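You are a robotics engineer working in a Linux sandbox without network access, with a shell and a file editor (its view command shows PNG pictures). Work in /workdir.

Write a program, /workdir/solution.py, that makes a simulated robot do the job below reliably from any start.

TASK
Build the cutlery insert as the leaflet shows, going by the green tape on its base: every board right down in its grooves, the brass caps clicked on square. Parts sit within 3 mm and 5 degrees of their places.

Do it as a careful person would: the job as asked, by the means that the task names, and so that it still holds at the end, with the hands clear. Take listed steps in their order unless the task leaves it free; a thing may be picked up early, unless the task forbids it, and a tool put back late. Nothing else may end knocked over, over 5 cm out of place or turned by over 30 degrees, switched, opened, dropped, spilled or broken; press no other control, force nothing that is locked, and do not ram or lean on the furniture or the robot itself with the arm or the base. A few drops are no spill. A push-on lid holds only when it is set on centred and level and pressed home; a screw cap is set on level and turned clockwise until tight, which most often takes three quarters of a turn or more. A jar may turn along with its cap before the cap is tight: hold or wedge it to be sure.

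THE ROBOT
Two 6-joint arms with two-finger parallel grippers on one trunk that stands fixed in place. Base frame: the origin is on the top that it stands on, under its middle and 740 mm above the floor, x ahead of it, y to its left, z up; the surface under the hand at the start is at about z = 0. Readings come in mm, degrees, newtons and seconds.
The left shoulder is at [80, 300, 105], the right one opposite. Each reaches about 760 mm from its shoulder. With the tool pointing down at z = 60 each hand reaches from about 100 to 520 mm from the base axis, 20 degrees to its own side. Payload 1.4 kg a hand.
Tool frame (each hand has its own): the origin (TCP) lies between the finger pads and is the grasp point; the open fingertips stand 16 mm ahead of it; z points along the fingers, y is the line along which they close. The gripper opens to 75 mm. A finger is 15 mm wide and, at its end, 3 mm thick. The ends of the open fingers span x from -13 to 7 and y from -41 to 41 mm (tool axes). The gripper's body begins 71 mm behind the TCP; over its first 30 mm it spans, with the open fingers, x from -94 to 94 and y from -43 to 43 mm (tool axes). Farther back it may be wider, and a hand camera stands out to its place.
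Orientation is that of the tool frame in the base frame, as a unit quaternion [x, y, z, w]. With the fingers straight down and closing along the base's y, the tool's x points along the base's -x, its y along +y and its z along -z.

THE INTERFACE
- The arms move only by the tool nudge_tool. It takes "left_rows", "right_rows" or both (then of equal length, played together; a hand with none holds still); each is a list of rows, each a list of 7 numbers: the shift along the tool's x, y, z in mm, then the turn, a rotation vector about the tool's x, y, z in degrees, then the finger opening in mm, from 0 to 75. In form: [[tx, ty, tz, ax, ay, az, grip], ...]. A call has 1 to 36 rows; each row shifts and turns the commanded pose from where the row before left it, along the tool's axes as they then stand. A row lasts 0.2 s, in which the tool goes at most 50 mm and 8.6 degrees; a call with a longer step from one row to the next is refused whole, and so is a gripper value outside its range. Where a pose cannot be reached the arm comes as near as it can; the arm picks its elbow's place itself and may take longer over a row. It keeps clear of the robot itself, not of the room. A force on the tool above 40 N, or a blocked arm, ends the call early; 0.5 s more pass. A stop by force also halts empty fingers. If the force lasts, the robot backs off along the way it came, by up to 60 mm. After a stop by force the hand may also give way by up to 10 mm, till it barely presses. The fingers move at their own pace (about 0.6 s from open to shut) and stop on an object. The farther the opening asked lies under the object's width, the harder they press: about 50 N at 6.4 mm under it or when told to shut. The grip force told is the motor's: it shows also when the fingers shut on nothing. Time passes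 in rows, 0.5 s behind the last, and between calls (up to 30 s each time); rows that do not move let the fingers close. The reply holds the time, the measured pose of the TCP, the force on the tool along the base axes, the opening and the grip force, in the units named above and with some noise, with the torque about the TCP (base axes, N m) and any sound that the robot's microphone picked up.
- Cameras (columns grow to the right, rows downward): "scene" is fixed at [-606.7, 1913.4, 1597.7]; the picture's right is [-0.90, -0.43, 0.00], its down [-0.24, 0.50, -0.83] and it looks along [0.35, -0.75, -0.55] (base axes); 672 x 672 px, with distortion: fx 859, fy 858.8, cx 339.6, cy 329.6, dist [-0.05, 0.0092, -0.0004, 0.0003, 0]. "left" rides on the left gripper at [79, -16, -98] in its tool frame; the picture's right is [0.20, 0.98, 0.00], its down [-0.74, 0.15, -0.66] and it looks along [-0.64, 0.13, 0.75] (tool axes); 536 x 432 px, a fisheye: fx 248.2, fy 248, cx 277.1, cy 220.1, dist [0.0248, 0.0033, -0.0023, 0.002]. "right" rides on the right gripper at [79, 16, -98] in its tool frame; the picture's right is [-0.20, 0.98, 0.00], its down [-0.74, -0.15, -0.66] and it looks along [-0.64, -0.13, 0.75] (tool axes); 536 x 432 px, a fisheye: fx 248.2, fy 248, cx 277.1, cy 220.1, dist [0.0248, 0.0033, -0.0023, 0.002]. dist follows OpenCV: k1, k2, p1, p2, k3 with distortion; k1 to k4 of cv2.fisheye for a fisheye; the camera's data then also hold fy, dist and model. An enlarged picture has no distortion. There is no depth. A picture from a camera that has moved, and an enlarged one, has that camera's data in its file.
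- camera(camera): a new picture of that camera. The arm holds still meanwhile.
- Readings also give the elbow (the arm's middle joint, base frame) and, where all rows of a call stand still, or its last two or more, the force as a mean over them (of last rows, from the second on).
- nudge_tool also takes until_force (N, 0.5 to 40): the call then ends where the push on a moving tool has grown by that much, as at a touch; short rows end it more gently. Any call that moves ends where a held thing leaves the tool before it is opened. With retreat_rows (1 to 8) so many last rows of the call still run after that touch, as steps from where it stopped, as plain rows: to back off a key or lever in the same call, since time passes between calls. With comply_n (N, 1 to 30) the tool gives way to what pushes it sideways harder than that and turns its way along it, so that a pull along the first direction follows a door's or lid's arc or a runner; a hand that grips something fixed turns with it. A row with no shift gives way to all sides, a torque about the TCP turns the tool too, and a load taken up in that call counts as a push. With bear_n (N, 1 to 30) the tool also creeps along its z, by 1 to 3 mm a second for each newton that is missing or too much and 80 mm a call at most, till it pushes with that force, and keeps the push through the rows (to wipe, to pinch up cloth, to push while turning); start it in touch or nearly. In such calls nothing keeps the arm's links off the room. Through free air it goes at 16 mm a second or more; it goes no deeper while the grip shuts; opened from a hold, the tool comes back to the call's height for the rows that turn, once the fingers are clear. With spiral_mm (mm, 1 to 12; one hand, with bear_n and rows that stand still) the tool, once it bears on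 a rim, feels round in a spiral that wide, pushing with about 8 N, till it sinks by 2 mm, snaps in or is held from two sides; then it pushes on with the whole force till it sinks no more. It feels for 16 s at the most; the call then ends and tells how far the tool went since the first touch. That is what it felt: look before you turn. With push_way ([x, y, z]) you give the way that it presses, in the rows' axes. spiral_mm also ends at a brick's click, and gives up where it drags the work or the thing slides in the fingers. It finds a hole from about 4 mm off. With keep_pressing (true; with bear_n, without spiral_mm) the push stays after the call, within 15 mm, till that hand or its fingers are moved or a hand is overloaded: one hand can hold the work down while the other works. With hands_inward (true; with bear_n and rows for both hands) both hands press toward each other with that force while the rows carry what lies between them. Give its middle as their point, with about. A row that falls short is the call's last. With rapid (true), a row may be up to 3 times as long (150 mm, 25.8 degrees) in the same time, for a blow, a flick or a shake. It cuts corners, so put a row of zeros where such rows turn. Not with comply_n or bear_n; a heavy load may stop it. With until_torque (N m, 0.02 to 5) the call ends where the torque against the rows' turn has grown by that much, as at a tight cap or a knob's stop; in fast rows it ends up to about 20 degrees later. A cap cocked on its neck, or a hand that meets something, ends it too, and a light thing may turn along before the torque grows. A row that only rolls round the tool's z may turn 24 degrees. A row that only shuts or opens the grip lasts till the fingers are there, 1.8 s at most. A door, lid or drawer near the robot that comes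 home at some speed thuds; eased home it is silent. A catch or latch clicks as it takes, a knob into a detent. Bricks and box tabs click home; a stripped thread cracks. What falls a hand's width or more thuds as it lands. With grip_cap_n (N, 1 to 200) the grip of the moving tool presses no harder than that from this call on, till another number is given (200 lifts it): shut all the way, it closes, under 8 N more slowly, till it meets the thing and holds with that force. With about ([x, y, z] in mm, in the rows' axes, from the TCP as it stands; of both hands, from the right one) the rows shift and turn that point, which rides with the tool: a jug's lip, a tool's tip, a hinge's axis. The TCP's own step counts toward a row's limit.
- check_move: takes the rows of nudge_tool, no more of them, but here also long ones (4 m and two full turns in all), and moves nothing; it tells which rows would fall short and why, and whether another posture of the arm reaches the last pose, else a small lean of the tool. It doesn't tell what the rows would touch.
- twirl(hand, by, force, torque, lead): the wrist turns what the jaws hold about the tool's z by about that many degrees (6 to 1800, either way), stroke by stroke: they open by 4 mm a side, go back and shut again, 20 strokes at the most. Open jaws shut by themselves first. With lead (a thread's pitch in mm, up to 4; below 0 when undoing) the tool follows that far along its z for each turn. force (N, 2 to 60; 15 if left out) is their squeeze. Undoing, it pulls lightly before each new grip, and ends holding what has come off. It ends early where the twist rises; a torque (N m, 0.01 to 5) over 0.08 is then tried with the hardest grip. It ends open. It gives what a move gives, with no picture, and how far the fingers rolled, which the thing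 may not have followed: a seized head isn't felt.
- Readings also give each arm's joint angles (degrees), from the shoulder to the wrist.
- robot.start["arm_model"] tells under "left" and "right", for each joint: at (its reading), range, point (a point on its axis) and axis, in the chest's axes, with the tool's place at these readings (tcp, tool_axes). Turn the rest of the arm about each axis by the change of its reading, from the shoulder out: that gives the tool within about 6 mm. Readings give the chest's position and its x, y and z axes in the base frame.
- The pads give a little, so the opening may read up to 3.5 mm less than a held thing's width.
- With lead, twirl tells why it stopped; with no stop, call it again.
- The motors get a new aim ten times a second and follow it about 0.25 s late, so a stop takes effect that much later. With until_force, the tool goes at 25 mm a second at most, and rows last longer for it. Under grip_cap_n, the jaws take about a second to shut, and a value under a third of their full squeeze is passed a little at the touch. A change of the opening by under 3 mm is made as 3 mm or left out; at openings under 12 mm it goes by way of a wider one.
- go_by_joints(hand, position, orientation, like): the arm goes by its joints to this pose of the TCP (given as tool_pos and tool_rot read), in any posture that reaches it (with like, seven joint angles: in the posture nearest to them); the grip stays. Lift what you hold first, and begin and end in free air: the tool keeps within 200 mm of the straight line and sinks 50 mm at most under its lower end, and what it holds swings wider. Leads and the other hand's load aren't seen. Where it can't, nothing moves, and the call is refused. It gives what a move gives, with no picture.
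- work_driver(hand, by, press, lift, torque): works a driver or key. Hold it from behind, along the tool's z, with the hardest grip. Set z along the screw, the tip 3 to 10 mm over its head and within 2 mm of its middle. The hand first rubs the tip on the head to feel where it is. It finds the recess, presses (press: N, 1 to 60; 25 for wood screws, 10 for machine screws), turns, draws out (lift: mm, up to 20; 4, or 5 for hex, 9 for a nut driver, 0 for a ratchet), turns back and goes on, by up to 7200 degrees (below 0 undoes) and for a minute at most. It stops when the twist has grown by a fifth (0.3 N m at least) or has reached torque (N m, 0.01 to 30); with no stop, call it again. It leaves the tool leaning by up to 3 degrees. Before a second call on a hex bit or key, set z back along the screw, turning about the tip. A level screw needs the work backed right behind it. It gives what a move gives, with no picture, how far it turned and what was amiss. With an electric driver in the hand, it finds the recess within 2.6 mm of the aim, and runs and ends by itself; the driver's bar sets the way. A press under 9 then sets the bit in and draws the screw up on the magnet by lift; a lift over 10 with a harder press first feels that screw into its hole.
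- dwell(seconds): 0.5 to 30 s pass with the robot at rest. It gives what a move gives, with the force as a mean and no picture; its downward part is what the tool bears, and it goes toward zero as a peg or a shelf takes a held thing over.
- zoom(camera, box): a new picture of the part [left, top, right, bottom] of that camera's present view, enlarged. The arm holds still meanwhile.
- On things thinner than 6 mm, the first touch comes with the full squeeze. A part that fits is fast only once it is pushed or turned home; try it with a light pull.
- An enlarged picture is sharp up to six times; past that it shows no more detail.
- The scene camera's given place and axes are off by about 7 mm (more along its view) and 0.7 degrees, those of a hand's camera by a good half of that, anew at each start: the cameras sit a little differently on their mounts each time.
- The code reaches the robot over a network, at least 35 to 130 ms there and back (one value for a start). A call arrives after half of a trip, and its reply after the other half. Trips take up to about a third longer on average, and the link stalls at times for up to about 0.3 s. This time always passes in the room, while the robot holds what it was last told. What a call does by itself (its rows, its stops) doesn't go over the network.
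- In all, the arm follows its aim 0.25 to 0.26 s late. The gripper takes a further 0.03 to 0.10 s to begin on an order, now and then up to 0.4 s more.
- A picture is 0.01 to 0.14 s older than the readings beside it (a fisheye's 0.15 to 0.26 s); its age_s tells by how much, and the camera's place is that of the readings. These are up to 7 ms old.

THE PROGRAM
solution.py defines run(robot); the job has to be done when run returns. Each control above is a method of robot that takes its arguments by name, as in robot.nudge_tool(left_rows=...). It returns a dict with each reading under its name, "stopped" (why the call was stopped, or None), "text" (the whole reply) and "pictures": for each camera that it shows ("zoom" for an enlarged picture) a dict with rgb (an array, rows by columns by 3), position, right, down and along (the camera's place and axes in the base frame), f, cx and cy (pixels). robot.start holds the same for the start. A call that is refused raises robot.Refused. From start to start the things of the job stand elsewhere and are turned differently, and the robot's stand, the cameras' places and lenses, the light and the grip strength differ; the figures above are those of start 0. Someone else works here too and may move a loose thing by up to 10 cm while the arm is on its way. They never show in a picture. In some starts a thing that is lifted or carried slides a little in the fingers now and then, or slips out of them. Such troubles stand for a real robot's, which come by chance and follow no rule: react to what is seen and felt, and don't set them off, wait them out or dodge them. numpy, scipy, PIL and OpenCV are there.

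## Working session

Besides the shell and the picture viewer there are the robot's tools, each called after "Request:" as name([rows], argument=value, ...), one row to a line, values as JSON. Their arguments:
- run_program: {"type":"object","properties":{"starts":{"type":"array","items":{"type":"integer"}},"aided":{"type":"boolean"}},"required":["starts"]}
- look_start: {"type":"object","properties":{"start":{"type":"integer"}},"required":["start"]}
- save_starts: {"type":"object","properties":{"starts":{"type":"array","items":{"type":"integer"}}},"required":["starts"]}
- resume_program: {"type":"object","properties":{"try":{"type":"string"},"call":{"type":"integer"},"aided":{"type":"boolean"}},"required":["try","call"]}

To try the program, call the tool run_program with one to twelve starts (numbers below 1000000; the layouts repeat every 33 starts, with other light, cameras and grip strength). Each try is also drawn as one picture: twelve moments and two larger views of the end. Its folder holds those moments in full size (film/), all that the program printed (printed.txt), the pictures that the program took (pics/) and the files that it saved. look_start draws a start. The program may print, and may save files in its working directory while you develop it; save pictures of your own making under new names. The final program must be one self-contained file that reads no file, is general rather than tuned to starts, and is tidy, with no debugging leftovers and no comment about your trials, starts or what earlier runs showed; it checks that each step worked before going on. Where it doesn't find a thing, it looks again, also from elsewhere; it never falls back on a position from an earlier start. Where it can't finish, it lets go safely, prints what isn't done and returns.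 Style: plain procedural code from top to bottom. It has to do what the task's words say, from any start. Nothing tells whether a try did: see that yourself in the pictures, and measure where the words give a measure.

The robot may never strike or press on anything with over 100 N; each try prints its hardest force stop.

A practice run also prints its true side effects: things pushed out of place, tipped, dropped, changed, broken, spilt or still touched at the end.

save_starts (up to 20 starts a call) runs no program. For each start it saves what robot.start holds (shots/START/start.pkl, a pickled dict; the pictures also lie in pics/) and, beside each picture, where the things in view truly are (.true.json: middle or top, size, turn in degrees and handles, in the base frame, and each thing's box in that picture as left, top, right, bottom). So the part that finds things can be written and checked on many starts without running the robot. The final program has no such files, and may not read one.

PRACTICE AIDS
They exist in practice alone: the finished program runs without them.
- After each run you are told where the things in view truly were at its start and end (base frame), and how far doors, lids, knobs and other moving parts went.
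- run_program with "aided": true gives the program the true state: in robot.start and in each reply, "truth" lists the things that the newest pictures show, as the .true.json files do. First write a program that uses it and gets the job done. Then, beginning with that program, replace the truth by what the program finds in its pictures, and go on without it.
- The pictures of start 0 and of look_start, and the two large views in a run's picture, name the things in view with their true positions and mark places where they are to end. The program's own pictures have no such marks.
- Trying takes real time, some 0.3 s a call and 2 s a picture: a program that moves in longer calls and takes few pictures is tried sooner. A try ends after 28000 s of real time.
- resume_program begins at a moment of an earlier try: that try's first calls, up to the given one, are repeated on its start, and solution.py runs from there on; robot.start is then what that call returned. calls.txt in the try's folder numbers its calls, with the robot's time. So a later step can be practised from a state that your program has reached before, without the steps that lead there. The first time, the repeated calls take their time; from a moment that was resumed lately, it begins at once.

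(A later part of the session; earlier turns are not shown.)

```bash
cd /workdir; cat src/70_plan.py src/80_mend.py src/90_run.py; cat dev.py sol_full.py
```

```text
# ---------------------------------------------------------------- choosing hands, grips and resting places

def slat_slot(row, column):
    return upright(row * ROW, (1.5 - column) * COLUMN, FLOOR + 46, 90)


# The leaflet's steps, in the base's frame. Slat columns are counted from the tape, and row -1 is the tape's row.
STEPS = [("long wall", [upright(side * POST_X, 0, POST_TOP, side * 90) for side in (1, -1)]),
         ("short wall", [upright(0, side * POST_Y, POST_TOP, 90 + side * 90) for side in (1, -1)]),
         ("divider", [upright(0, k * COLUMN, FLOOR + 46, 0) for k in (0, 1, -1)]),
         ("slat", [slat_slot(1, 0), slat_slot(1, 1), slat_slot(1, 2), slat_slot(-1, 2)]),
         ("slat", [slat_slot(row, 3) for row in (1, 0, -1)]),
         ("cap", [upright(x, y, POST_TOP + 12, 0) for x in (POST_X, -POST_X) for y in (POST_Y, -POST_Y)])]
SPARE_SLOTS = [slat_slot(0, 0), slat_slot(-1, 0), slat_slot(0, 1), slat_slot(-1, 1), slat_slot(0, 2)]
GRIP_PLACES = {"long wall": {-28: 0, 22: 4}, "short wall": {14: 0, -30: 3, 36: 3}, "divider": {14: 0, -30: 3, 36: 3, -88: 25},
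               "slat": {0: 0, -20: 6}, "cap": {0: 0}}      # how far beyond a part's middle to grip it, and the cost of that
EXTRA_MOVE = 100


def grip_choices(kind):
    """Costs and poses (the tool in the part's frame) of the grips on a part."""
    yaws, pitches = ((0, 90, 180, 270), range(0, 49, 3)) if kind == "cap" else ((0, 180), range(-10, 35, 4))
    return [(cost + abs(pitch - 6) / 3 + (pitch < 0) * 3 + max(pitch - 25, 0),
             upright(0, 0, pitch / 13 - 8 if kind == "cap" else -22, yaw) @ shift(along) @ turn(y=180 - pitch) @ shift(z=-16))
            for yaw in yaws for pitch in pitches for along, cost in GRIP_PLACES[kind].items()]


def side_grip_choices(kind):
    """Grips from any side but the top, which leave room for the other hand's fingers at the top."""
    sides = [turn(x=angle) for angle in (90, -90, 180)] + [turn(y=angle) for angle in (90, -90) if kind == "cap"]
    places = {"cap": {0: 0}, "slat": {26: 0}}.get(kind, {14: 0, 50: 4, -8: 4})
    grips = []
    for side, yaw, along, pitch in itertools.product(sides, range(0, 360, 90 if kind == "cap" else 180), places, range(-10, 35, 4)):
        thickness = np.abs(side[:3, 2]) @ SIZE[kind]
        depth = min(thickness - 2 - abs(pitch) / 9, 7.5 if kind == "cap" else 22)
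        grips.append((places[along] + abs(pitch) / 2, shift(z=-SIZE[kind][2] / 2) @ side @ turn(z=yaw)
                      @ shift(along, 0, thickness / 2 - depth) @ turn(y=180 - pitch) @ shift(z=-16)))
    return grips


GRIPS = {kind: grip_choices(kind) for kind in SIZE}
SIDE_GRIPS = {kind: side_grip_choices(kind) for kind in SIZE}
LEANS = (0, 8, -8, 16, -16, 24, -24, 32, -32)


def leaning(kind, grip, lean):
    """The grip leant sideways about the fingertips, or on a cap turned askew; the part will follow as the fingers shut."""
    tips, axis = apply(grip, (0, 0, 8)), np.array((0, 0, 1) if kind == "cap" else (grip[1, 1], -grip[0, 1], 0))
    return shift(*tips) @ turn(*lean * axis) @ shift(*-tips) @ grip


def strain(hand, width, T, rise, solids):
    """The cost of having the tool at T and lifting it from there; infinite where that cannot be done."""
    angle = leeway(hand, T)
    angle = min(angle, leeway(hand, shift(z=rise) @ T)) if angle > 0 else angle
    rooms = np.sort(gaps(placed(OPEN_GRIPPER[width], T), solids))[:2] if angle > 0.5 else np.zeros(2)
    return np.inf if rooms[0] < 1.5 else 20 / (angle + 0.5) + (20, 120) @ (1 / rooms)


def grip_costs(kind, T, solids, rise, leans=(0,)):
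    """For each hand and grip: the least cost at a part in pose T, and the lean that goes with it."""
    costs = np.array([[[strain(hand, SIZE[kind][1], T @ leaning(kind, grip, lean), rise, solids[hand]) + abs(lean) * 2 for lean in leans]
                       for _, grip in GRIPS[kind]] for hand in SIDE])
    return costs.min(2), np.take(leans, costs.argmin(2))


def resting_places(part):
    """Poses, in the base's frame, where a part may be left for the other hand or another grip."""
    kind = part.kind
    if kind == "slat":
        taken = [other.pose[:3, 3] for other in W.parts if other is not part]
        return [T @ turn(z=yaw) for T in SPARE_SLOTS for yaw in ALIKE[kind]
                if norm(np.subtract(taken, T[:3, 3]), axis=1).min() > 20]
    solids = obstacles("left", but=[part], arms=False)
    places = []
    spots = [(x, y, FLOOR) for x in (-70, 0, 70) for y in (-130, -40, 0, 40, 130) if kind != "cap"]
    spots += [(*apply(inv(base_pose()), (x, y, 0))[:2], 0) for x in range(130, 520, 40) for y in range(-480, 481, 60)]
    for (x, y, floor), yaw in itertools.product(spots, range(0, 360, 30)):
        T = upright(x, y, floor + SIZE[kind][2], yaw)
        outline = part_balls(kind, T)[1::2]
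        if floor:
            flat = (np.abs(outline[:, :2]) < (POST_X + 6, POST_Y + 6)).all()
        else:
            flat = under(apply(base_pose(), outline[:, :3]), W.bare).all()
        if flat and gap(placed(outline, shift(z=24 - T[2, 3]) @ base_pose()), solids) > 14:
            places.append(T)
    return places


def choose_move(kind, slots, allowed):
    """The next move towards filling one of the allowed slots: part, hand, grip, lean and where to put it."""
    parts = [part for part in W.parts if part.kind == kind and not part.slot]
    if len(parts) < len(slots):
        raise Trouble("a %s is missing" % kind)
    own = np.array([cost for cost, _ in GRIPS[kind]])
    rise = SIZE[kind][2] + 12
    sources = []
    for part in parts:
        solids = {hand: obstacles(hand, but=[part], arms=False) for hand in SIDE}
        sources.append(grip_costs(kind, pose_of(part), solids, rise - 10))
        if sources[-1][0].min() > 25:
            sources[-1] = grip_costs(kind, pose_of(part), solids, 20, LEANS)
    solids = {hand: obstacles(hand, but=[part for part in parts if part.parked], arms=False) for hand in SIDE}
    targets = [[slot @ turn(z=yaw) for yaw in ALIKE[kind]] for slot in slots]
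    ends = np.array([[grip_costs(kind, base_pose() @ T, solids, rise)[0] + own for T in alike] for alike in targets])
    direct = np.array([[(source + end).min() for end in ends] for source, _ in sources])
    tries = np.array([part.tries for part in parts])[:, None]
    table = np.minimum(direct, EXTRA_MOVE + np.array([min(source.min(), 1e3) for source, _ in sources])[:, None]) + 30 * tries
    pairs = [(table[i, j] - 200 * parts[i].parked, i, j) for i, j in zip(*linear_sum_assignment(table)) if j < allowed]
    _, i, j = min(pairs)
    part, (source, leans) = parts[i], sources[i]
    source = source + W.chance.uniform(0, 6 * part.tries, source.shape)
    places, costs = targets[j], ends[j]
    if direct[i, j] > EXTRA_MOVE:
        rests = resting_places(part)
        solids = {hand: obstacles(hand, but=[part], arms=False) for hand in SIDE}
        at_rest = np.array([grip_costs(kind, base_pose() @ T, solids, rise)[0] for T in rests]).reshape(-1, *source.shape)
        onward = ends[j].min(0)
        for _ in range(2):
            via = at_rest + own + EXTRA_MOVE + (at_rest + onward).min(axis=(1, 2), keepdims=True)
            onward = np.minimum(onward, via.min(0, initial=np.inf))
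        places, costs = places + rests, np.concatenate([costs, via])
    k, h, g = np.unravel_index(np.argmin(source + costs), costs.shape)
    if not np.isfinite(source[h, g] + costs[k, h, g]):
        raise Trouble("neither hand can bring a %s to its place" % kind)
    LOG("plan", kind, pose_of(part)[:3, 3], list(SIDE)[h], "grip", untwist(GRIPS[kind][g][1] @ shift(z=16))[:3], np.degrees(np.arcsin(GRIPS[kind][g][1][2, 0])), "lean", leans[h, g], "to", places[k][:3, 3], heading(places[k]), "cost", source[h, g], costs[k, h, g])
    return SimpleNamespace(part=part, hand=list(SIDE)[h], grip=GRIPS[kind][g][1], lean=leans[h, g], place=places[k],
                           slot=j if k < len(targets[j]) else None)


# ---------------------------------------------------------------- making good a fall

def choose_lift(part):
    """The hand, grip and lean with which to lift a toppled part, or None."""
    kind, T = part.kind, pose_of(part)
    ground = W.bare | footprint("base", base_pose(), 0)
    options = []
    for hand in SIDE:
        solids = obstacles(hand, but=[part], arms=False)
        for grips, leans, extra in ((GRIPS, LEANS, 0), (SIDE_GRIPS, (0,), EXTRA_MOVE)):
            for (cost, grip), lean in itertools.product(grips[kind], leans):
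                width, reach = width_of(kind, grip), T @ leaning(kind, grip, lean)
                low = placed(OPEN_GRIPPER[width], reach)
                cost += extra + 2 * abs(lean) + 3 * np.sum(~under(low[low[:, 2] < 16], ground))
                cost += strain(hand, width, reach, 30, solids) + W.chance.uniform(0, 8) * part.tries
                options.append((cost + 40 * (1 + reach[2, 2]), hand, grip, lean))
    cost, *choice = min(options, key=lambda option: option[0])
    LOG("lift", cost, choice[0], untwist(T @ choice[1]), way_out(choice[1]), choice[2])
    return choice if np.isfinite(cost) else None


def choose_meeting(giver):
    """The pose at which to offer the held part, and the grip with which the other hand takes it."""
    part, taker = W.held[giver], other_hand(giver)
    kind, hold = part.kind, inv(part.pose)
    widths = {giver: width_of(kind, hold), taker: SIZE[kind][1]}
    fingers = stacked(gripper_solids(hold, widths[giver]) + gripper_solids(hold, widths[giver] + PLAY))
    rooms = [gap(placed(OPEN_GRIPPER[widths[taker]], grip), fingers) for _, grip in GRIPS[kind]]
    grips = sorted(((cost + 40 / room, grip) for (cost, grip), room in zip(GRIPS[kind], rooms) if room > 2), key=lambda each: each[0])

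    def ease(hand, T, grip):
        return min(leeway(hand, T @ shift(*by * way_out(grip)) @ grip) for by in (0, 70))

    options = []
    for turned in Rotation.random(5000, W.chance).as_rotvec(degrees=True):
        T = shift(*W.chance.uniform((250, -90, 170), (430, 90, 290))) @ turn(*turned)
        if leeway(giver, T @ hold) > 6 and ease(giver, T, hold) > 6:
            for cost, grip in grips[:6]:
                spare = min(ease(giver, T, hold), ease(taker, T, grip))
                if spare > 6:
                    options.append((cost + 100 / spare + 8 * ((T @ hold)[2, 2] + (T @ grip)[2, 2]), T, grip))
    solids = obstacles(giver, arms=False)
    for cost, T, grip in sorted(options, key=lambda option: option[0]):
        tools = {giver: T @ hold, taker: T @ grip}
        arms = {hand: joints_for(hand, tools[hand]) for hand in SIDE}
        balls = {hand: np.vstack([placed(OPEN_GRIPPER[widths[hand]], tools[hand]), arm_balls(hand, arms[hand])[2:]]) for hand in SIDE}
        balls = {hand: np.vstack([balls[hand], part_balls(kind, T)]) for hand in SIDE}
        if min(min(gap(balls[hand], solids) - 20, gap(balls[hand], stacked(arm_solids(other_hand(hand), arms[other_hand(hand)]))))
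               for hand in SIDE) > 15:
            LOG("meeting", cost, len(options), untwist(T), untwist(grip @ shift(z=16)), arms[giver], arms[taker])
            return T, grip
    raise Trouble("the hands cannot pass a %s between them" % kind)


def hand_over(giver):
    """Passes a part that is held by its side to the other hand, which takes it by its top."""
    part, taker = W.held[giver], other_hand(giver)
    hold = inv(part.pose)
    T, grip = choose_meeting(giver)
    use(giver)
    travel(giver, T @ hold, exact=True)
    see_held(giver, [shoot(giver, part_window(giver, part))])
    take_hold(taker, part, grip)
    move(giver, [], width_of(part.kind, hold) + PLAY)
    move(giver, straight(giver, tool(giver) @ inv(hold) @ shift(*70 * way_out(hold)) @ hold, 8))
    use(taker)
    see_held(taker, [shoot(taker, part_window(taker, part))])


def put_down(hand):
    """Leaves the held part upright at a resting place."""
    part = W.held[hand]
    if way_out(inv(part.pose))[2] < 1:
        hand_over(hand)
        hand = other_hand(hand)
    solids, here = obstacles(hand, arms=False), apply(inv(base_pose()), tool(hand)[:3, 3])
    options = [(strain(hand, SIZE[part.kind][1], base_pose() @ T @ inv(part.pose), 60, solids) + norm(T[:3, 3] - here) / 100, T)
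               for T in resting_places(part)]
    cost, place = min(options, key=lambda option: option[0], default=(np.inf, None))
    if not np.isfinite(cost):
        raise Trouble("there is nowhere to put a %s" % part.kind)
    LOG("put down", cost, place[:3, 3], heading(place))
    leave_at(hand, place)


# ---------------------------------------------------------------- the job

PATIENCE = 30    # mishaps that are made good before the job is given up


def open_slots(kind, first):
    """The empty slots of this kind, from the given step on."""
    filled = [part.slot for part in W.parts]
    return [(step, k) for step in range(first, len(STEPS)) for k in range(len(STEPS[step][1]))
            if STEPS[step][0] == kind and (step, k) not in filled]


def advance(step):
    """Moves one part towards a slot of this step, or stands one up that has toppled."""
    kind = STEPS[step][0]
    search([kind])
    for part in W.parts:
        if pose_of(part)[2, 2] < 0.97 and (lift := choose_lift(part)):
            pick(lift[0], part, *lift[1:])
            return put_down(lift[0])
    slots = open_slots(kind, step)
    plan = choose_move(kind, [STEPS[s][1][k] for s, k in slots], sum(s == step for s, _ in slots))
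    pick(plan.hand, plan.part, plan.grip, plan.lean)
    if plan.slot is None:
        return leave_at(plan.hand, plan.place)
    insert(plan.hand, plan.place)
    plan.part.slot = slots[plan.slot]


def back_off():
    """Brings both hands into free air, and notes what they no longer hold."""
    for hand in sorted(SIDE, key=lambda hand: W.held[hand] is not None):
        part = W.held[hand]
        if part and not grips_width(hand, part.kind, inv(part.pose)):
            lose(part, None)
        if not W.held[hand] and W.opening[hand] < 20:
            move(hand, [], min(W.reading[hand + "_opening"] + PLAY, 75))
        if not W.held[hand] and gap(placed(gripper_balls(W.opening[hand]), tool(hand)), obstacles(hand)) < 20:
            move(hand, straight(hand, tool(hand) @ shift(z=-35), 8))
        if tool(hand)[2, 3] < 125:
            rise(hand, 130 - tool(hand)[2, 3])
        anchor(hand, tool(hand))


def persevere(action, *arguments):
    """Does an action. After a mishap it frees both hands and tries again."""
    for count in itertools.count():
        try:
            if count:
                back_off()
                for hand in SIDE:
                    if W.held[hand]:
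                        put_down(hand)
            return action(*arguments)
        except (Trouble, W.robot.Refused) as trouble:
            print(trouble)
            LOG("TROUBLE", trouble)
            W.mishaps += 1
            if W.mishaps > PATIENCE:
                raise


def build():
    for step, (kind, _) in enumerate(STEPS):
        while any(s == step for s, _ in open_slots(kind, step)):
            CHECKPOINT()
            persevere(advance, step)


def set_free(hand):
    """Lowers the held part until it rests on whatever is below, and lets it go."""
    down = [*-7 * tool(hand)[2, :3], 0, 0, 0, W.opening[hand]]
    W.reading = W.robot.nudge_tool(**{hand + "_rows": [down] * 36}, until_force=8)
    W.aim[hand], W.held[hand] = read_pose(hand), None
    move(hand, [], min(W.reading[hand + "_opening"] + PLAY, 75))
    rise(hand, 70)


def withdraw():
    """Empties both hands and takes them to their rests."""
    for hand in sorted(SIDE, key=lambda hand: not W.held[hand]):
        try:
            if W.held[hand]:
                set_free(hand)
            use(other_hand(hand))
        except (Trouble, W.robot.Refused) as trouble:
            print(trouble)


def run(robot):
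    setup(robot)
    try:
        persevere(explore)
        persevere(search, SIZE)
        build()
    except (Trouble, robot.Refused):
        print("giving up")
    withdraw()
    left = ["%d x %s" % (len(open_slots(kind, 0)), kind) for kind in SIZE if open_slots(kind, 0)]
    print("not fitted: " + ", ".join(left) if left else "the insert is built")
"""development helpers: logging and overlays"""
import numpy as np, cv2, pickle, os, time
import main as M
np.set_printoptions(precision=2,suppress=True,linewidth=220)
N=[0];T0=time.time();SAVE=[True]
def overlay(view,scene,others=()):
    im=np.ascontiguousarray(view.rgb[...,::-1]).copy()
    if scene:
        e=M.visible_edges(view,list(scene),list(others))
        for p in e.pixels: cv2.circle(im,(int(p[0]*8),int(p[1]*8)),5,(0,0,255),-1,cv2.LINE_AA,3)
    return im
def fmt(a):
    if isinstance(a,M.SimpleNamespace) and hasattr(a,'share'): return 'share %.2f n %.0f sd %s'%(a.share,a.count,np.sqrt(np.abs(np.diag(a.cov))))
    if isinstance(a,float): return '%.2f'%a
    return str(a).replace('np.float64','').replace('np.float32','')
def LOG(*a,views=None,scene=None,others=(),mark=None):
    tag=''
    if views and SAVE[0]:
        N[0]+=1;os.makedirs('ov',exist_ok=True);tag='[%03d]'%N[0]
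        im=np.hstack([cv2.resize(overlay(v,scene,others),(536,536),interpolation=cv2.INTER_AREA) for v in views])
        if mark is not None: cv2.circle(im,(int(mark[0]),int(mark[1])),5,(0,0,255),-1)
        cv2.imwrite('ov/%03d.jpg'%N[0],im,[cv2.IMWRITE_JPEG_QUALITY,88])
    with open('log.txt','a') as f: print('%.0f'%M.W.reading.get('t',0),tag,*[fmt(x) for x in a],file=f)
M.LOG=LOG
CALLS=[0];LAST=[];TRUTH={}
class Counted:
    def __init__(s,r): s.r=r;s.start=r.start;s.Refused=r.Refused
    def __getattr__(s,n):
        f=getattr(s.r,n)
        def g(**k):
            CALLS[0]+=1;r=f(**k)
            for t in r.get('truth') or []: TRUTH[(t['name'],tuple(t['centre']))]=t
            if r.get('truth') and n=='zoom': LAST[:]=r['truth']
            return r
        return g
def CHECKPOINT():
    os.makedirs('ck',exist_ok=True)
    d={k:v for k,v in vars(M.W).items() if k not in('robot',)}
    d['reading']={k:v for k,v in d['reading'].items() if k not in('pictures',)}
    pickle.dump(d,open('ck/%04d.pkl'%CALLS[0],'wb'));LOG('checkpoint',CALLS[0],'real %.0f'%(time.time()-T0))
def restore(robot,path):
    vars(M.W).update(pickle.load(open(path,'rb')));M.W.robot=Counted(robot);CALLS[0]=int(os.path.basename(path)[:4])
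M.CHECKPOINT=CHECKPOINT

def DUMP(views,name='survey.pkl'):
    d={k:v for k,v in vars(M.W).items() if k not in(('robot','lens','bare','bench') if name.startswith('look') else ('robot',))}
    d['reading']={k:v for k,v in d['reading'].items() if k not in('pictures',)}
    os.makedirs('dump',exist_ok=True)
    pickle.dump((views,list(LAST if name.startswith('look') else TRUTH.values()),d),open('dump/'+name,'wb'))
M.DUMP=DUMP

def status(hand, text, T):
    W=M.W
    LOG(text, M.untwist(M.inv(T) @ M.tool(hand)), "F", np.array(W.reading[hand + "_contact_force"]), W.reading[hand + "_opening"], W.reading["text"].partition("heard:")[2])
M.status=status

NAME={'long wall':'long oak wall','short wall':'short oak wall','divider':'walnut divider','slat':'beech slat','cap':'brass corner cap'}
def TRUE(part):
    W=M.W;c=[t for t in LAST if t['name']==NAME[part.kind]]
    if not c: return '-'
    p=M.pose_of(part)[:3,3];t=min(c,key=lambda t:M.norm(p[:2]-t['centre'][:2]))
    return '%s y%s t%s'%([int(x) for x in t['centre']],t['yaw'],t['tilt']) if M.norm(p[:2]-t['centre'][:2])<30 else '-'
M.TRUE=TRUE
import sys; sys.path.insert(0,'/workdir')
import main, dev
main.PATIENCE=4
dev.SAVE[0]=False
_b=main.build
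def build():
    dev.SAVE[0]=True; _b()
main.build=build
def run(robot):
    main.run(dev.Counted(robot))
```

```bash
cd /workdir; cat solution.py; cat runs/027_start3/log.txt | cut -c1-220 | head -90; ls runs/027_start3/dump runs/027_start3/ov | head -80
```

```text
import sys; sys.path.insert(0,'/workdir')
import main,pickle,cv2
from main import *
import dev
from dev import LOG
def run(robot):
    dev.restore(robot,'/workdir/runs/024_start3/ck/0895.pkl'); W.mishaps=0
    h='left'; use(h)
    part=min((p for p in W.parts if p.kind=='cap'),key=lambda p:norm(pose_of(p)[:2,3]-(564,630)))
    for skew in (12,24,36,-44,0):
        S=obstacles(h,but=[part],arms=False)
        c,g,sk=min(((c+strain(h,28,pose_of(part)@leaning('cap',g,sk),20,S),g,sk) for c,g in GRIPS['cap'] for sk in (skew,-skew)),key=lambda e:e[0])
        LOG('SKEW',sk,c,np.degrees(np.arcsin(g[2,0])),heading(pose_of(part)))
        P=part.pose.copy()
        try: take_hold(h,part,g,sk); LOG('held ok')
        except Trouble as t: LOG('T',t)
        move(h,[],0); LOG('opening',W.reading[h+'_opening'])
        cv2.imwrite('skew%d.jpg'%skew,shoot(h,window_on(h,apply(tool(h),CUBE*20+(0,0,16)),10)).rgb[...,::-1])
        if skew==0: break
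        move(h,[],48)
        if W.held[h]: part.pose=inv(base_pose())@upright(*pose_of(part)[:2,3],12,heading(pose_of(part)))
        W.held[h]=None; rise(h,50)
        LOG('after',locate(h,part,(7,7,2,1,1,8),VARIANTS['cap']),heading(pose_of(part)),dev.TRUE(part))
    rise(h,60)
    best=max(((leeway(h,T),T) for T in [pointing(x,y,z,yaw,p) for x in (260,320) for y in (60,100) for z in (200,260) for yaw in (-90,-70,-50) for p in (80,90,100)]),key=lambda e:min(e[0],10)-abs(e[1][0,2]))
    LOG('show',best[0],untwist(best[1])); travel(h,best[1])
    C=apply(tool(h),(0,0,20)); n=tool(h)[:3,2]
    opts=[]
    for q in VIEWPOINTS+[np.array([s,u,e,j4,j5,j6]) for s in range(-40,60,15) for u in (-25,0,20) for e in (90,110,130) for j4 in (0,30,60) for j5 in (50,90,130) for j6 in (-90,-45,0,45,90)]:
        T=tool_at('right',q); cam=T@W.camera['right']; d=cam[:3,3]-C
        if sight(cam,C[None])[0]>0.5 and d@n/norm(d)>0.6 and gap(placed(gripper_balls(75),T),obstacles('right'))>50: opts.append((d@n/norm(d)-norm(d)/1000,q))
    opts.sort(key=lambda e:-e[0]); LOG(len(opts))
    for k in (0,len(opts)//2):
        travel('right',tool_at('right',opts[k][1]),75)
        v=shoot('right',window_on('right',apply(tool(h),CUBE*18+(0,0,16)),12)); cv2.imwrite('under%d.jpg'%(k>0),dev.overlay(v,[('cap',pose_of(part))]))
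        dev.DUMP([v],'lookunder%d.pkl'%(k>0))
1723  SKEW 12 23.38 -30.00 18.71
1723  route left 21 -2.68 37 [-79.7 -10.4  85.5  79.7  89.9   0.2] [-33.42  65.65  24.    69.64  87.62  -2.6 ]
1734 [001] part cap share 0.24 n 24 sd [3.53 0.46 1.14 1.03 1.03 2.02] 0.24 [-0.77  1.46  0.05  0.03 -0.02  4.67]
1734 [002] part cap share 0.20 n 19 sd [1.67 0.18 1.12 1.04 1.03 1.1 ] 0.20 [-7.15  2.16 -1.65 -0.01  0.15 -6.41]
1734 [003] part cap share 0.14 n 14 sd [2.37 1.24 1.82 1.02 1.01 3.62] 0.14 [ 3.33 -4.88  0.66 -0.04 -0.01  1.68]
1734 [004] part cap share 0.10 n 10 sd [2.03 2.47 1.81 1.01 0.98 3.79] 0.10 [ 3.67  4.6   0.03  0.08 -0.09 -0.71]
1734  T a cap is not where it was
1737  opening 0.00
1741 [005] part cap share 0.70 n 65 sd [0.82 0.39 0.75 0.88 0.78 0.84] 0.70 [ 7.95  0.24  3.11  0.18 -0.52 -2.18]
1741 [006] part cap share 0.25 n 23 sd [1.27 0.42 1.11 0.97 0.83 2.  ] 0.25 [ 8.04  0.74  1.8   0.04 -0.12 -3.17]
1741 [007] part cap share 0.18 n 17 sd [1.4  0.69 1.27 0.96 0.95 1.76] 0.18 [ 4.86 -5.71  0.86 -0.01 -0.    3.69]
1741 [008] part cap share 0.16 n 17 sd [1.78 2.42 1.92 1.02 0.98 3.46] 0.16 [ 3.96  1.6   0.01  0.02 -0.03  3.38]
1741  after [ 7.95  0.24  3.11  0.18 -0.52 -2.18] 16.53 -
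1741  SKEW 24 23.80 -33.00 16.53
1741  route left 21 -0.06 5 [-33.4  61.2  20.6  75.   87.7  -2.2] [-32.25  65.57  24.    66.27  93.33   6.8 ]
1747 [009] part cap share 0.90 n 100 sd [0.41 0.29 0.46 0.67 0.62 0.58] 0.90 [-0.25  1.    1.57  1.1  -0.59 -2.81]
1747 [010] part cap share 0.34 n 37 sd [1.06 0.34 1.03 1.   0.99 0.84] 0.34 [ 1.69  3.24 -0.08  0.11  0.01 -4.29]
1747 [011] part cap share 0.27 n 29 sd [1.36 0.61 1.36 0.99 0.97 1.37] 0.27 [ 3.79  0.21  1.42  0.08 -0.06  6.39]
1747 [012] part cap share 0.90 n 105 sd [0.31 0.41 0.46 0.61 0.68 0.59] 0.90 [ 1.    0.53  1.48 -0.5  -0.91 18.57]
1750 [013] part cap share 0.40 n 41 sd [1.01 0.58 0.9  0.46 0.53 0.52] 0.40 [ 1.33  0.03  1.53 -0.02 -0.09  0.13]
1750  T a cap is no longer to be seen below the fingers
1752  opening 0.00
1756 [014] part cap share 0.65 n 69 sd [0.39 0.24 0.44 0.59 0.64 0.47] 0.65 [-1.43 -1.21 -0.4   0.7  -0.18  0.4 ]
1756 [015] part cap share 0.45 n 48 sd [0.99 0.4  1.01 0.96 0.93 0.98] 0.45 [-0.69  0.88 -0.19  0.03 -0.07 -8.74]
1756 [016] part cap share 0.28 n 29 sd [1.07 0.51 1.05 0.96 0.94 1.41] 0.28 [ 2.8  -1.18  0.17 -0.04 -0.04  3.26]
1756 [017] part cap share 0.33 n 38 sd [0.87 0.9  1.23 0.94 0.94 1.  ] 0.33 [ 1.65 -0.17  0.69 -0.14 -0.06  4.35]
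1756  after [-1.43 -1.21 -0.4   0.7  -0.18  0.4 ] 14.10 -
1756  SKEW 36 23.38 -33.00 14.10
1760 [018] part cap share 0.90 n 123 sd [0.25 0.25 0.32 0.52 0.54 0.44] 0.90 [-0.15  0.54 -0.26  0.04  0.64  0.72]
1760 [019] part cap share 0.90 n 123 sd [0.25 0.25 0.33 0.51 0.54 0.44] 0.90 [  0.05   0.54  -0.25   0.21   0.65 -21.2 ]
1760 [020] part cap share 0.26 n 27 sd [1.05 0.43 1.05 0.97 0.93 1.9 ] 0.26 [ 2.4  -3.47  0.64  0.    0.03 -0.87]
1760 [021] part cap share 0.90 n 123 sd [0.26 0.25 0.33 0.54 0.52 0.45] 0.90 [ 0.42  0.34 -0.23  0.68  0.11 22.65]
1764 [022] part cap share 0.85 n 88 sd [0.27 0.25 0.24 0.38 0.36 0.44] 0.85 [-3.31 -1.22 -0.6  -0.24  0.27 -0.27]
1766  down [ 1.71 -0.18  2.09 -0.17  0.54  0.26] F [ 0.7 -0.4  0.4] 47.60 
1768  shut [ 0.72 -0.83  2.6  -0.06  0.3   0.28] F [ 0.   0.4 -0.3] 37.70 
1769  T the fingers did not shut on a cap
1771  opening 37.70
1774 [023] part cap share 0.88 n 106 sd [0.26 0.25 0.31 0.5  0.53 0.45] 0.88 [-0.18  1.58  0.17  0.27  0.43  1.77]
1774 [024] part cap share 0.88 n 106 sd [0.26 0.25 0.31 0.49 0.54 0.45] 0.88 [  0.45   1.56   0.13   0.35   0.34 -20.09]
1774 [025] part cap share 0.22 n 22 sd [1.39 0.33 1.3  1.   1.02 1.81] 0.22 [ 3.88 -3.52  0.64 -0.06 -0.01 -3.48]
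1774 [026] part cap share 0.87 n 90 sd [0.29 0.31 0.37 0.6  0.62 0.51] 0.87 [ 1.52  0.98  0.   -0.44 -0.07 22.23]
1774  after [-0.18  1.58  0.17  0.27  0.43  1.77] 16.36 -
1774  SKEW 44 24.59 -33.00 16.36
1778 [027] part cap share 0.93 n 79 sd [0.34 0.38 0.36 0.46 0.5  0.54] 0.93 [ 0.41  0.87  0.25 -0.29 -0.31 -0.71]
1778 [028] part cap share 0.95 n 80 sd [0.32 0.35 0.34 0.48 0.45 0.5 ] 0.95 [  1.53   0.97  -0.24  -0.08  -0.15 -21.78]
1778 [029] part cap share 0.20 n 17 sd [1.5  0.46 1.05 0.99 0.85 1.94] 0.20 [ 3.63  4.11  0.33  0.02  0.07 -0.14]
1778 [030] part cap share 0.93 n 79 sd [0.4  0.35 0.38 0.48 0.49 0.52] 0.93 [ 0.92  0.01  0.26 -0.63  0.19 20.86]
1782 [031] part cap share 0.91 n 95 sd [0.24 0.29 0.26 0.38 0.39 0.42] 0.91 [-1.26 -0.2   0.03  0.02 -0.16  0.26]
1784  down [ 2.88  1.28  2.75 -0.46  0.73  0.11] F [0.3 0.2 1.1] 47.60 
1785  shut [ 2.8   1.43  2.71 -0.33  0.52  0.17] F [1.1 0.6 0.8] 38.20 
1787  T the fingers did not shut on a cap
1788  opening 38.20
1792 [032] part cap share 0.91 n 59 sd [0.59 0.77 0.5  0.53 0.52 0.55] 0.91 [2.87 3.4  1.6  0.09 0.05 0.08]
1792 [033] part cap share 0.45 n 28 sd [1.71 1.26 1.02 0.84 0.85 1.88] 0.45 [ 4.92  2.69  1.31  0.02 -0.01 -2.1 ]
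1792 [034] part cap share 0.29 n 22 sd [3.14 0.23 1.8  0.99 1.   0.77] 0.29 [3.59 5.22 0.62 0.07 0.02 7.05]
1792 [035] part cap share 0.81 n 54 sd [0.81 0.57 0.52 0.63 0.59 1.19] 0.81 [ 3.83 -1.1   1.7  -0.49 -0.44 19.97]
1792  after [2.87 3.4  1.6  0.09 0.05 0.08] 15.97 -
1792  SKEW 0 22.94 -33.00 15.97
1798 [036] part cap share 0.96 n 103 sd [0.69 0.15 0.5  0.48 0.52 0.48] 0.96 [-1.89 -1.2  -1.56 -0.23 -0.76  0.05]
1798 [037] part cap share 0.96 n 107 sd [0.76 0.15 0.54 0.48 0.55 0.49] 0.96 [ -2.48  -0.35  -1.36  -0.2   -0.57 -21.71]
1798 [038] part cap share 0.26 n 24 sd [0.84 0.56 0.72 0.94 0.82 1.3 ] 0.26 [ 0.81  4.78 -1.28  0.09  0.1  -2.06]
1798 [039] part cap share 0.95 n 101 sd [0.16 0.65 0.47 0.5  0.48 0.48] 0.95 [-1.7   1.16 -1.68 -0.94  0.28 21.7 ]
1802 [040] part cap share 0.98 n 119 sd [0.43 0.1  0.3  0.36 0.38 0.31] 0.98 [-2.01 -0.83 -2.37 -0.27  0.07 -0.17]
1804  down [1.71 0.29 1.31 0.46 0.7  0.05] F [0.8 1.  1. ] 48.40 
1806  shut [1.18 0.02 1.93 0.37 0.44 0.06] F [0.4 1.  0.5] 27.30 
1806  held ok
1808  opening 27.30
1810  show 22.48 [260.    60.   200.    76.58  76.58 -64.26]
1810  route left 21 -3.27 40 [-35.1  61.3  26.8  60.2  79.3 -17.4] [ 24.27 -27.53 138.41   3.22  24.48 -22.36]
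1821  49
runs/027_start3/dump:
lookat1734.pkl
lookat1741.pkl
lookat1746.pkl
lookat1750.pkl
lookat1756.pkl
lookat1760.pkl
lookat1763.pkl
lookat1774.pkl
lookat1778.pkl
lookat1781.pkl
lookat1792.pkl
lookat1798.pkl
lookat1801.pkl
lookunder0.pkl
lookunder1.pkl

runs/027_start3/ov:
001.jpg
002.jpg
003.jpg
004.jpg
005.jpg
006.jpg
007.jpg
008.jpg
009.jpg
010.jpg
011.jpg
012.jpg
013.jpg
014.jpg
015.jpg
016.jpg
017.jpg
018.jpg
019.jpg
020.jpg
021.jpg
022.jpg
023.jpg
024.jpg
025.jpg
026.jpg
027.jpg
028.jpg
029.jpg
030.jpg
031.jpg
032.jpg
033.jpg
034.jpg
035.jpg
036.jpg
037.jpg
038.jpg
039.jpg
040.jpg
```

```bash
cd /workdir; cat lg.sh bench.py edit.py mont.py; cat /tmp/dry.py; cat /tmp/t6.sh; nproc; free -g
```

```text
#!/bin/sh
# lg.sh run pattern : compact log
awk '/checkpoint/{f=1} f' /workdir/runs/$1/log.txt | sed 's/ sd \[[^]]*\]//; s/  */ /g; s/\[ /[/g; s/ \]/]/g' | grep -E "$2" | cut -c1-${3:-190}
"""rebuild locate cases (views, W state, part) from run folders"""
import sys; sys.path.insert(0,'/workdir')
import main,pickle,cv2,numpy as np,dev,os,re,json,glob
from main import *
dev.SAVE[0]=False
def load_view(run,n,hand,opening):
    j=json.load(open('/workdir/runs/%s/pics/%03d_zoom.json'%(run,n)));j['rgb']=cv2.imread('/workdir/runs/%s/pics/%03d_zoom.png'%(run,n))[...,::-1].copy()
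    T=given_camera(j)@inv(W.mount[hand]);q=inverse(hand,T)
    W.reading=dict(W.reading);W.reading[hand+'_joint angles']=np.insert(q,2,0);W.reading[hand+'_tool_pos']=T[:3,3];W.reading[hand+'_tool_rot']=Rotation.from_matrix(T[:3,:3]).as_quat();W.reading[hand+'_opening']=opening
    o=other_hand(hand);W.reading[o+'_joint angles']=np.insert(REST,2,0);To=forward(o,REST);W.reading[o+'_tool_pos']=To[:3,3];W.reading[o+'_tool_rot']=Rotation.from_matrix(To[:3,:3]).as_quat()
    class R:
        def zoom(s,**k): return {'pictures':{'zoom':j}}
    W.robot=R()
    return shoot(hand,WIDE)
def cases(run):
    log=open('/workdir/runs/%s/log.txt'%run).read().split('\n')
    calls=[l.split() for l in open('/workdir/runs/%s/calls.txt'%run)]
    ck=None
    for l in log:
        m=re.search(r'checkpoint (\d+)',l)
        if m: ck=int(m[1]);searched=False
        if ' search ' in l: searched=True
        m=re.match(r'(\d+)\s+plan (.*?) \[(.*?)\] (left|right)',l)
        if m and not searched:
            vars(W).update(pickle.load(open('/workdir/runs/%s/ck/%04d.pkl'%(run,ck),'rb')))
            kind,pos,hand=m[2],np.array(m[3].split(),float),m[4]
            part=min([p for p in W.parts if p.kind==kind],key=lambda p:norm(pose_of(p)[:3,3]-pos))
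            k=sum(c[3]=='zoom' for c in calls[:ck]);z=sorted(int(os.path.basename(f).split('_')[0]) for f in glob.glob('/workdir/runs/%s/pics/*_zoom.png'%run))[k:k+4]
            if len(z)==4:
                yield '%s@%d'%(run,ck),part,hand,[[load_view(run,n,hand,SIZE[kind][1]+20) for n in z[i:i+2]] for i in (0,2)]
if __name__=='__main__':
    out=[]
    for run in sys.argv[1:]:
        for name,part,hand,pairs in cases(run):
            d={k:v for k,v in vars(W).items() if k not in ('robot','lens','bare','bench')}
            out.append((name,[i for i,p in enumerate(W.parts) if p is part][0],hand,pairs,pickle.dumps(d)))
    pickle.dump(out,open('/tmp/locate.pkl','wb'));print(len(out))
import re
def sub(path,old,new,count=1):
    path='/workdir/src/'+path
    s=open(path).read()
    assert old in s,(path,old)
    open(path,'w').write(s.replace(old,new,count))
def redef(path,name,new):
    path='/workdir/src/'+path
    s=open(path).read()
    i=s.index('def %s('%name)
    j=re.search(r'\n\n\n(?=\S)|\Z',s[i:]).start()+i
    new=new.strip('\n')
    if not new:
        open(path,'w').write(s[:i]+s[j:].lstrip('\n') if j<len(s) else s[:i].rstrip('\n')+'\n');return
    open(path,'w').write(s[:i]+new+(s[j:] if j<len(s) else '\n'))
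import sys,cv2,numpy as np
# usage: mont.py out cols scale files...
out,cols,sc=sys.argv[1],int(sys.argv[2]),float(sys.argv[3])
ims=[]
for f in sys.argv[4:]:
    im=cv2.imread(f)
    if sc!=1: im=cv2.resize(im,None,fx=sc,fy=sc,interpolation=cv2.INTER_AREA if sc<1 else cv2.INTER_CUBIC)
    cv2.putText(im,f.split('/')[-1][:-4],(4,16),0,0.55,(0,255,255),1,cv2.LINE_AA)
    ims.append(im)
H=max(i.shape[0] for i in ims);W=max(i.shape[1] for i in ims)
rows=(len(ims)+cols-1)//cols
M=np.zeros((rows*H,cols*W,3),np.uint8)
for k,i in enumerate(ims):
    r,c=divmod(k,cols);M[r*H:r*H+i.shape[0],c*W:c*W+i.shape[1]]=i
cv2.imwrite(out,M)
import sys; sys.path.insert(0,'/workdir')
import main,pickle,cv2,numpy as np,dev,os,time,copy
from main import *
os.makedirs('/tmp/o/d',exist_ok=True);os.chdir('/tmp/o/d');open('log.txt','w');dev.SAVE[0]=False
rng=np.random.default_rng(0)
def go(steps):
    out=[]
    for step in steps:
        kind=STEPS[step][0]
        while any(s==step for s,_ in open_slots(kind,step)):
            slots=open_slots(kind,step)
            try: plan=choose_move(kind,[STEPS[s][1][k] for s,k in slots],sum(s==step for s,_ in slots))
            except Trouble as t: return out+['FAIL %s %s'%(t,[np.round([*pose_of(p)[:2,3],heading(pose_of(p))]).tolist() for p in W.parts if p.kind==kind and not p.slot])]
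            plan.part.pose=plan.place; plan.part.parked=plan.slot is None
            if plan.slot is not None: plan.part.slot=slots[plan.slot]
            out.append(kind[:2]+plan.hand[0].upper()+('*' if plan.slot is None else '')+(str(plan.lean) if plan.lean else ''))
            if len(out)>40: return out+['LOOP']
    return out
for f in sys.argv[1:]:
    V,TR,Wd=pickle.load(open(f,'rb'))
    vars(W).update(Wd);W.reading=Wd.get("reading",{"left_opening":75});W.parts=[];W.tint=getattr(W,'tint',{});W.chance=np.random.default_rng(0)
    t=time.time();find_bench(V);find_parts(V)
    print(f.split('/')[3],{k:missing(k) for k in SIZE if missing(k)},'leaf',np.round((inv(base_pose())@W.leaflet[0][1])[:2,3]),round(heading(W.leaflet[0][1])),'caps',[np.round(p.pose[:2,3]).astype(int).tolist() for p in W.parts if p.kind=='cap'])
    print('  ',*go(range(5)),flush=True)
    keep=copy.deepcopy(W.parts)
    for k in range(4):
        W.parts=copy.deepcopy(keep)
        for p in W.parts:
            if p.kind=='cap': p.pose=p.pose@turn(z=22.5*k)
        print('    ',*go([5]),flush=True)
F=(/workdir/runs/01[67]*/survey.pkl /workdir/runs/*/dump/survey.pkl); n=${#F[@]}; h=$(((n-1)/2)); (OMP_NUM_THREADS=1 python /tmp/t6.py ${F[@]:0:$h} > /tmp/a.txt 2>&1 &  OMP_NUM_THREADS=1 python /tmp/t6.py ${F[@]:$h} > /tmp/b.txt 2>&1; wait); cat /tmp/a.txt /tmp/b.txt
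2
               total        used        free      shared  buff/cache   available
Mem:               3           0           3           0           0           3
Swap:              0           0           0
```

```bash
cd /workdir; python mont.py /tmp/m.jpg 1 0.8 runs/027_start3/ov/001.jpg runs/027_start3/ov/005.jpg runs/027_start3/ov/013.jpg
```

```text
(no output)
```

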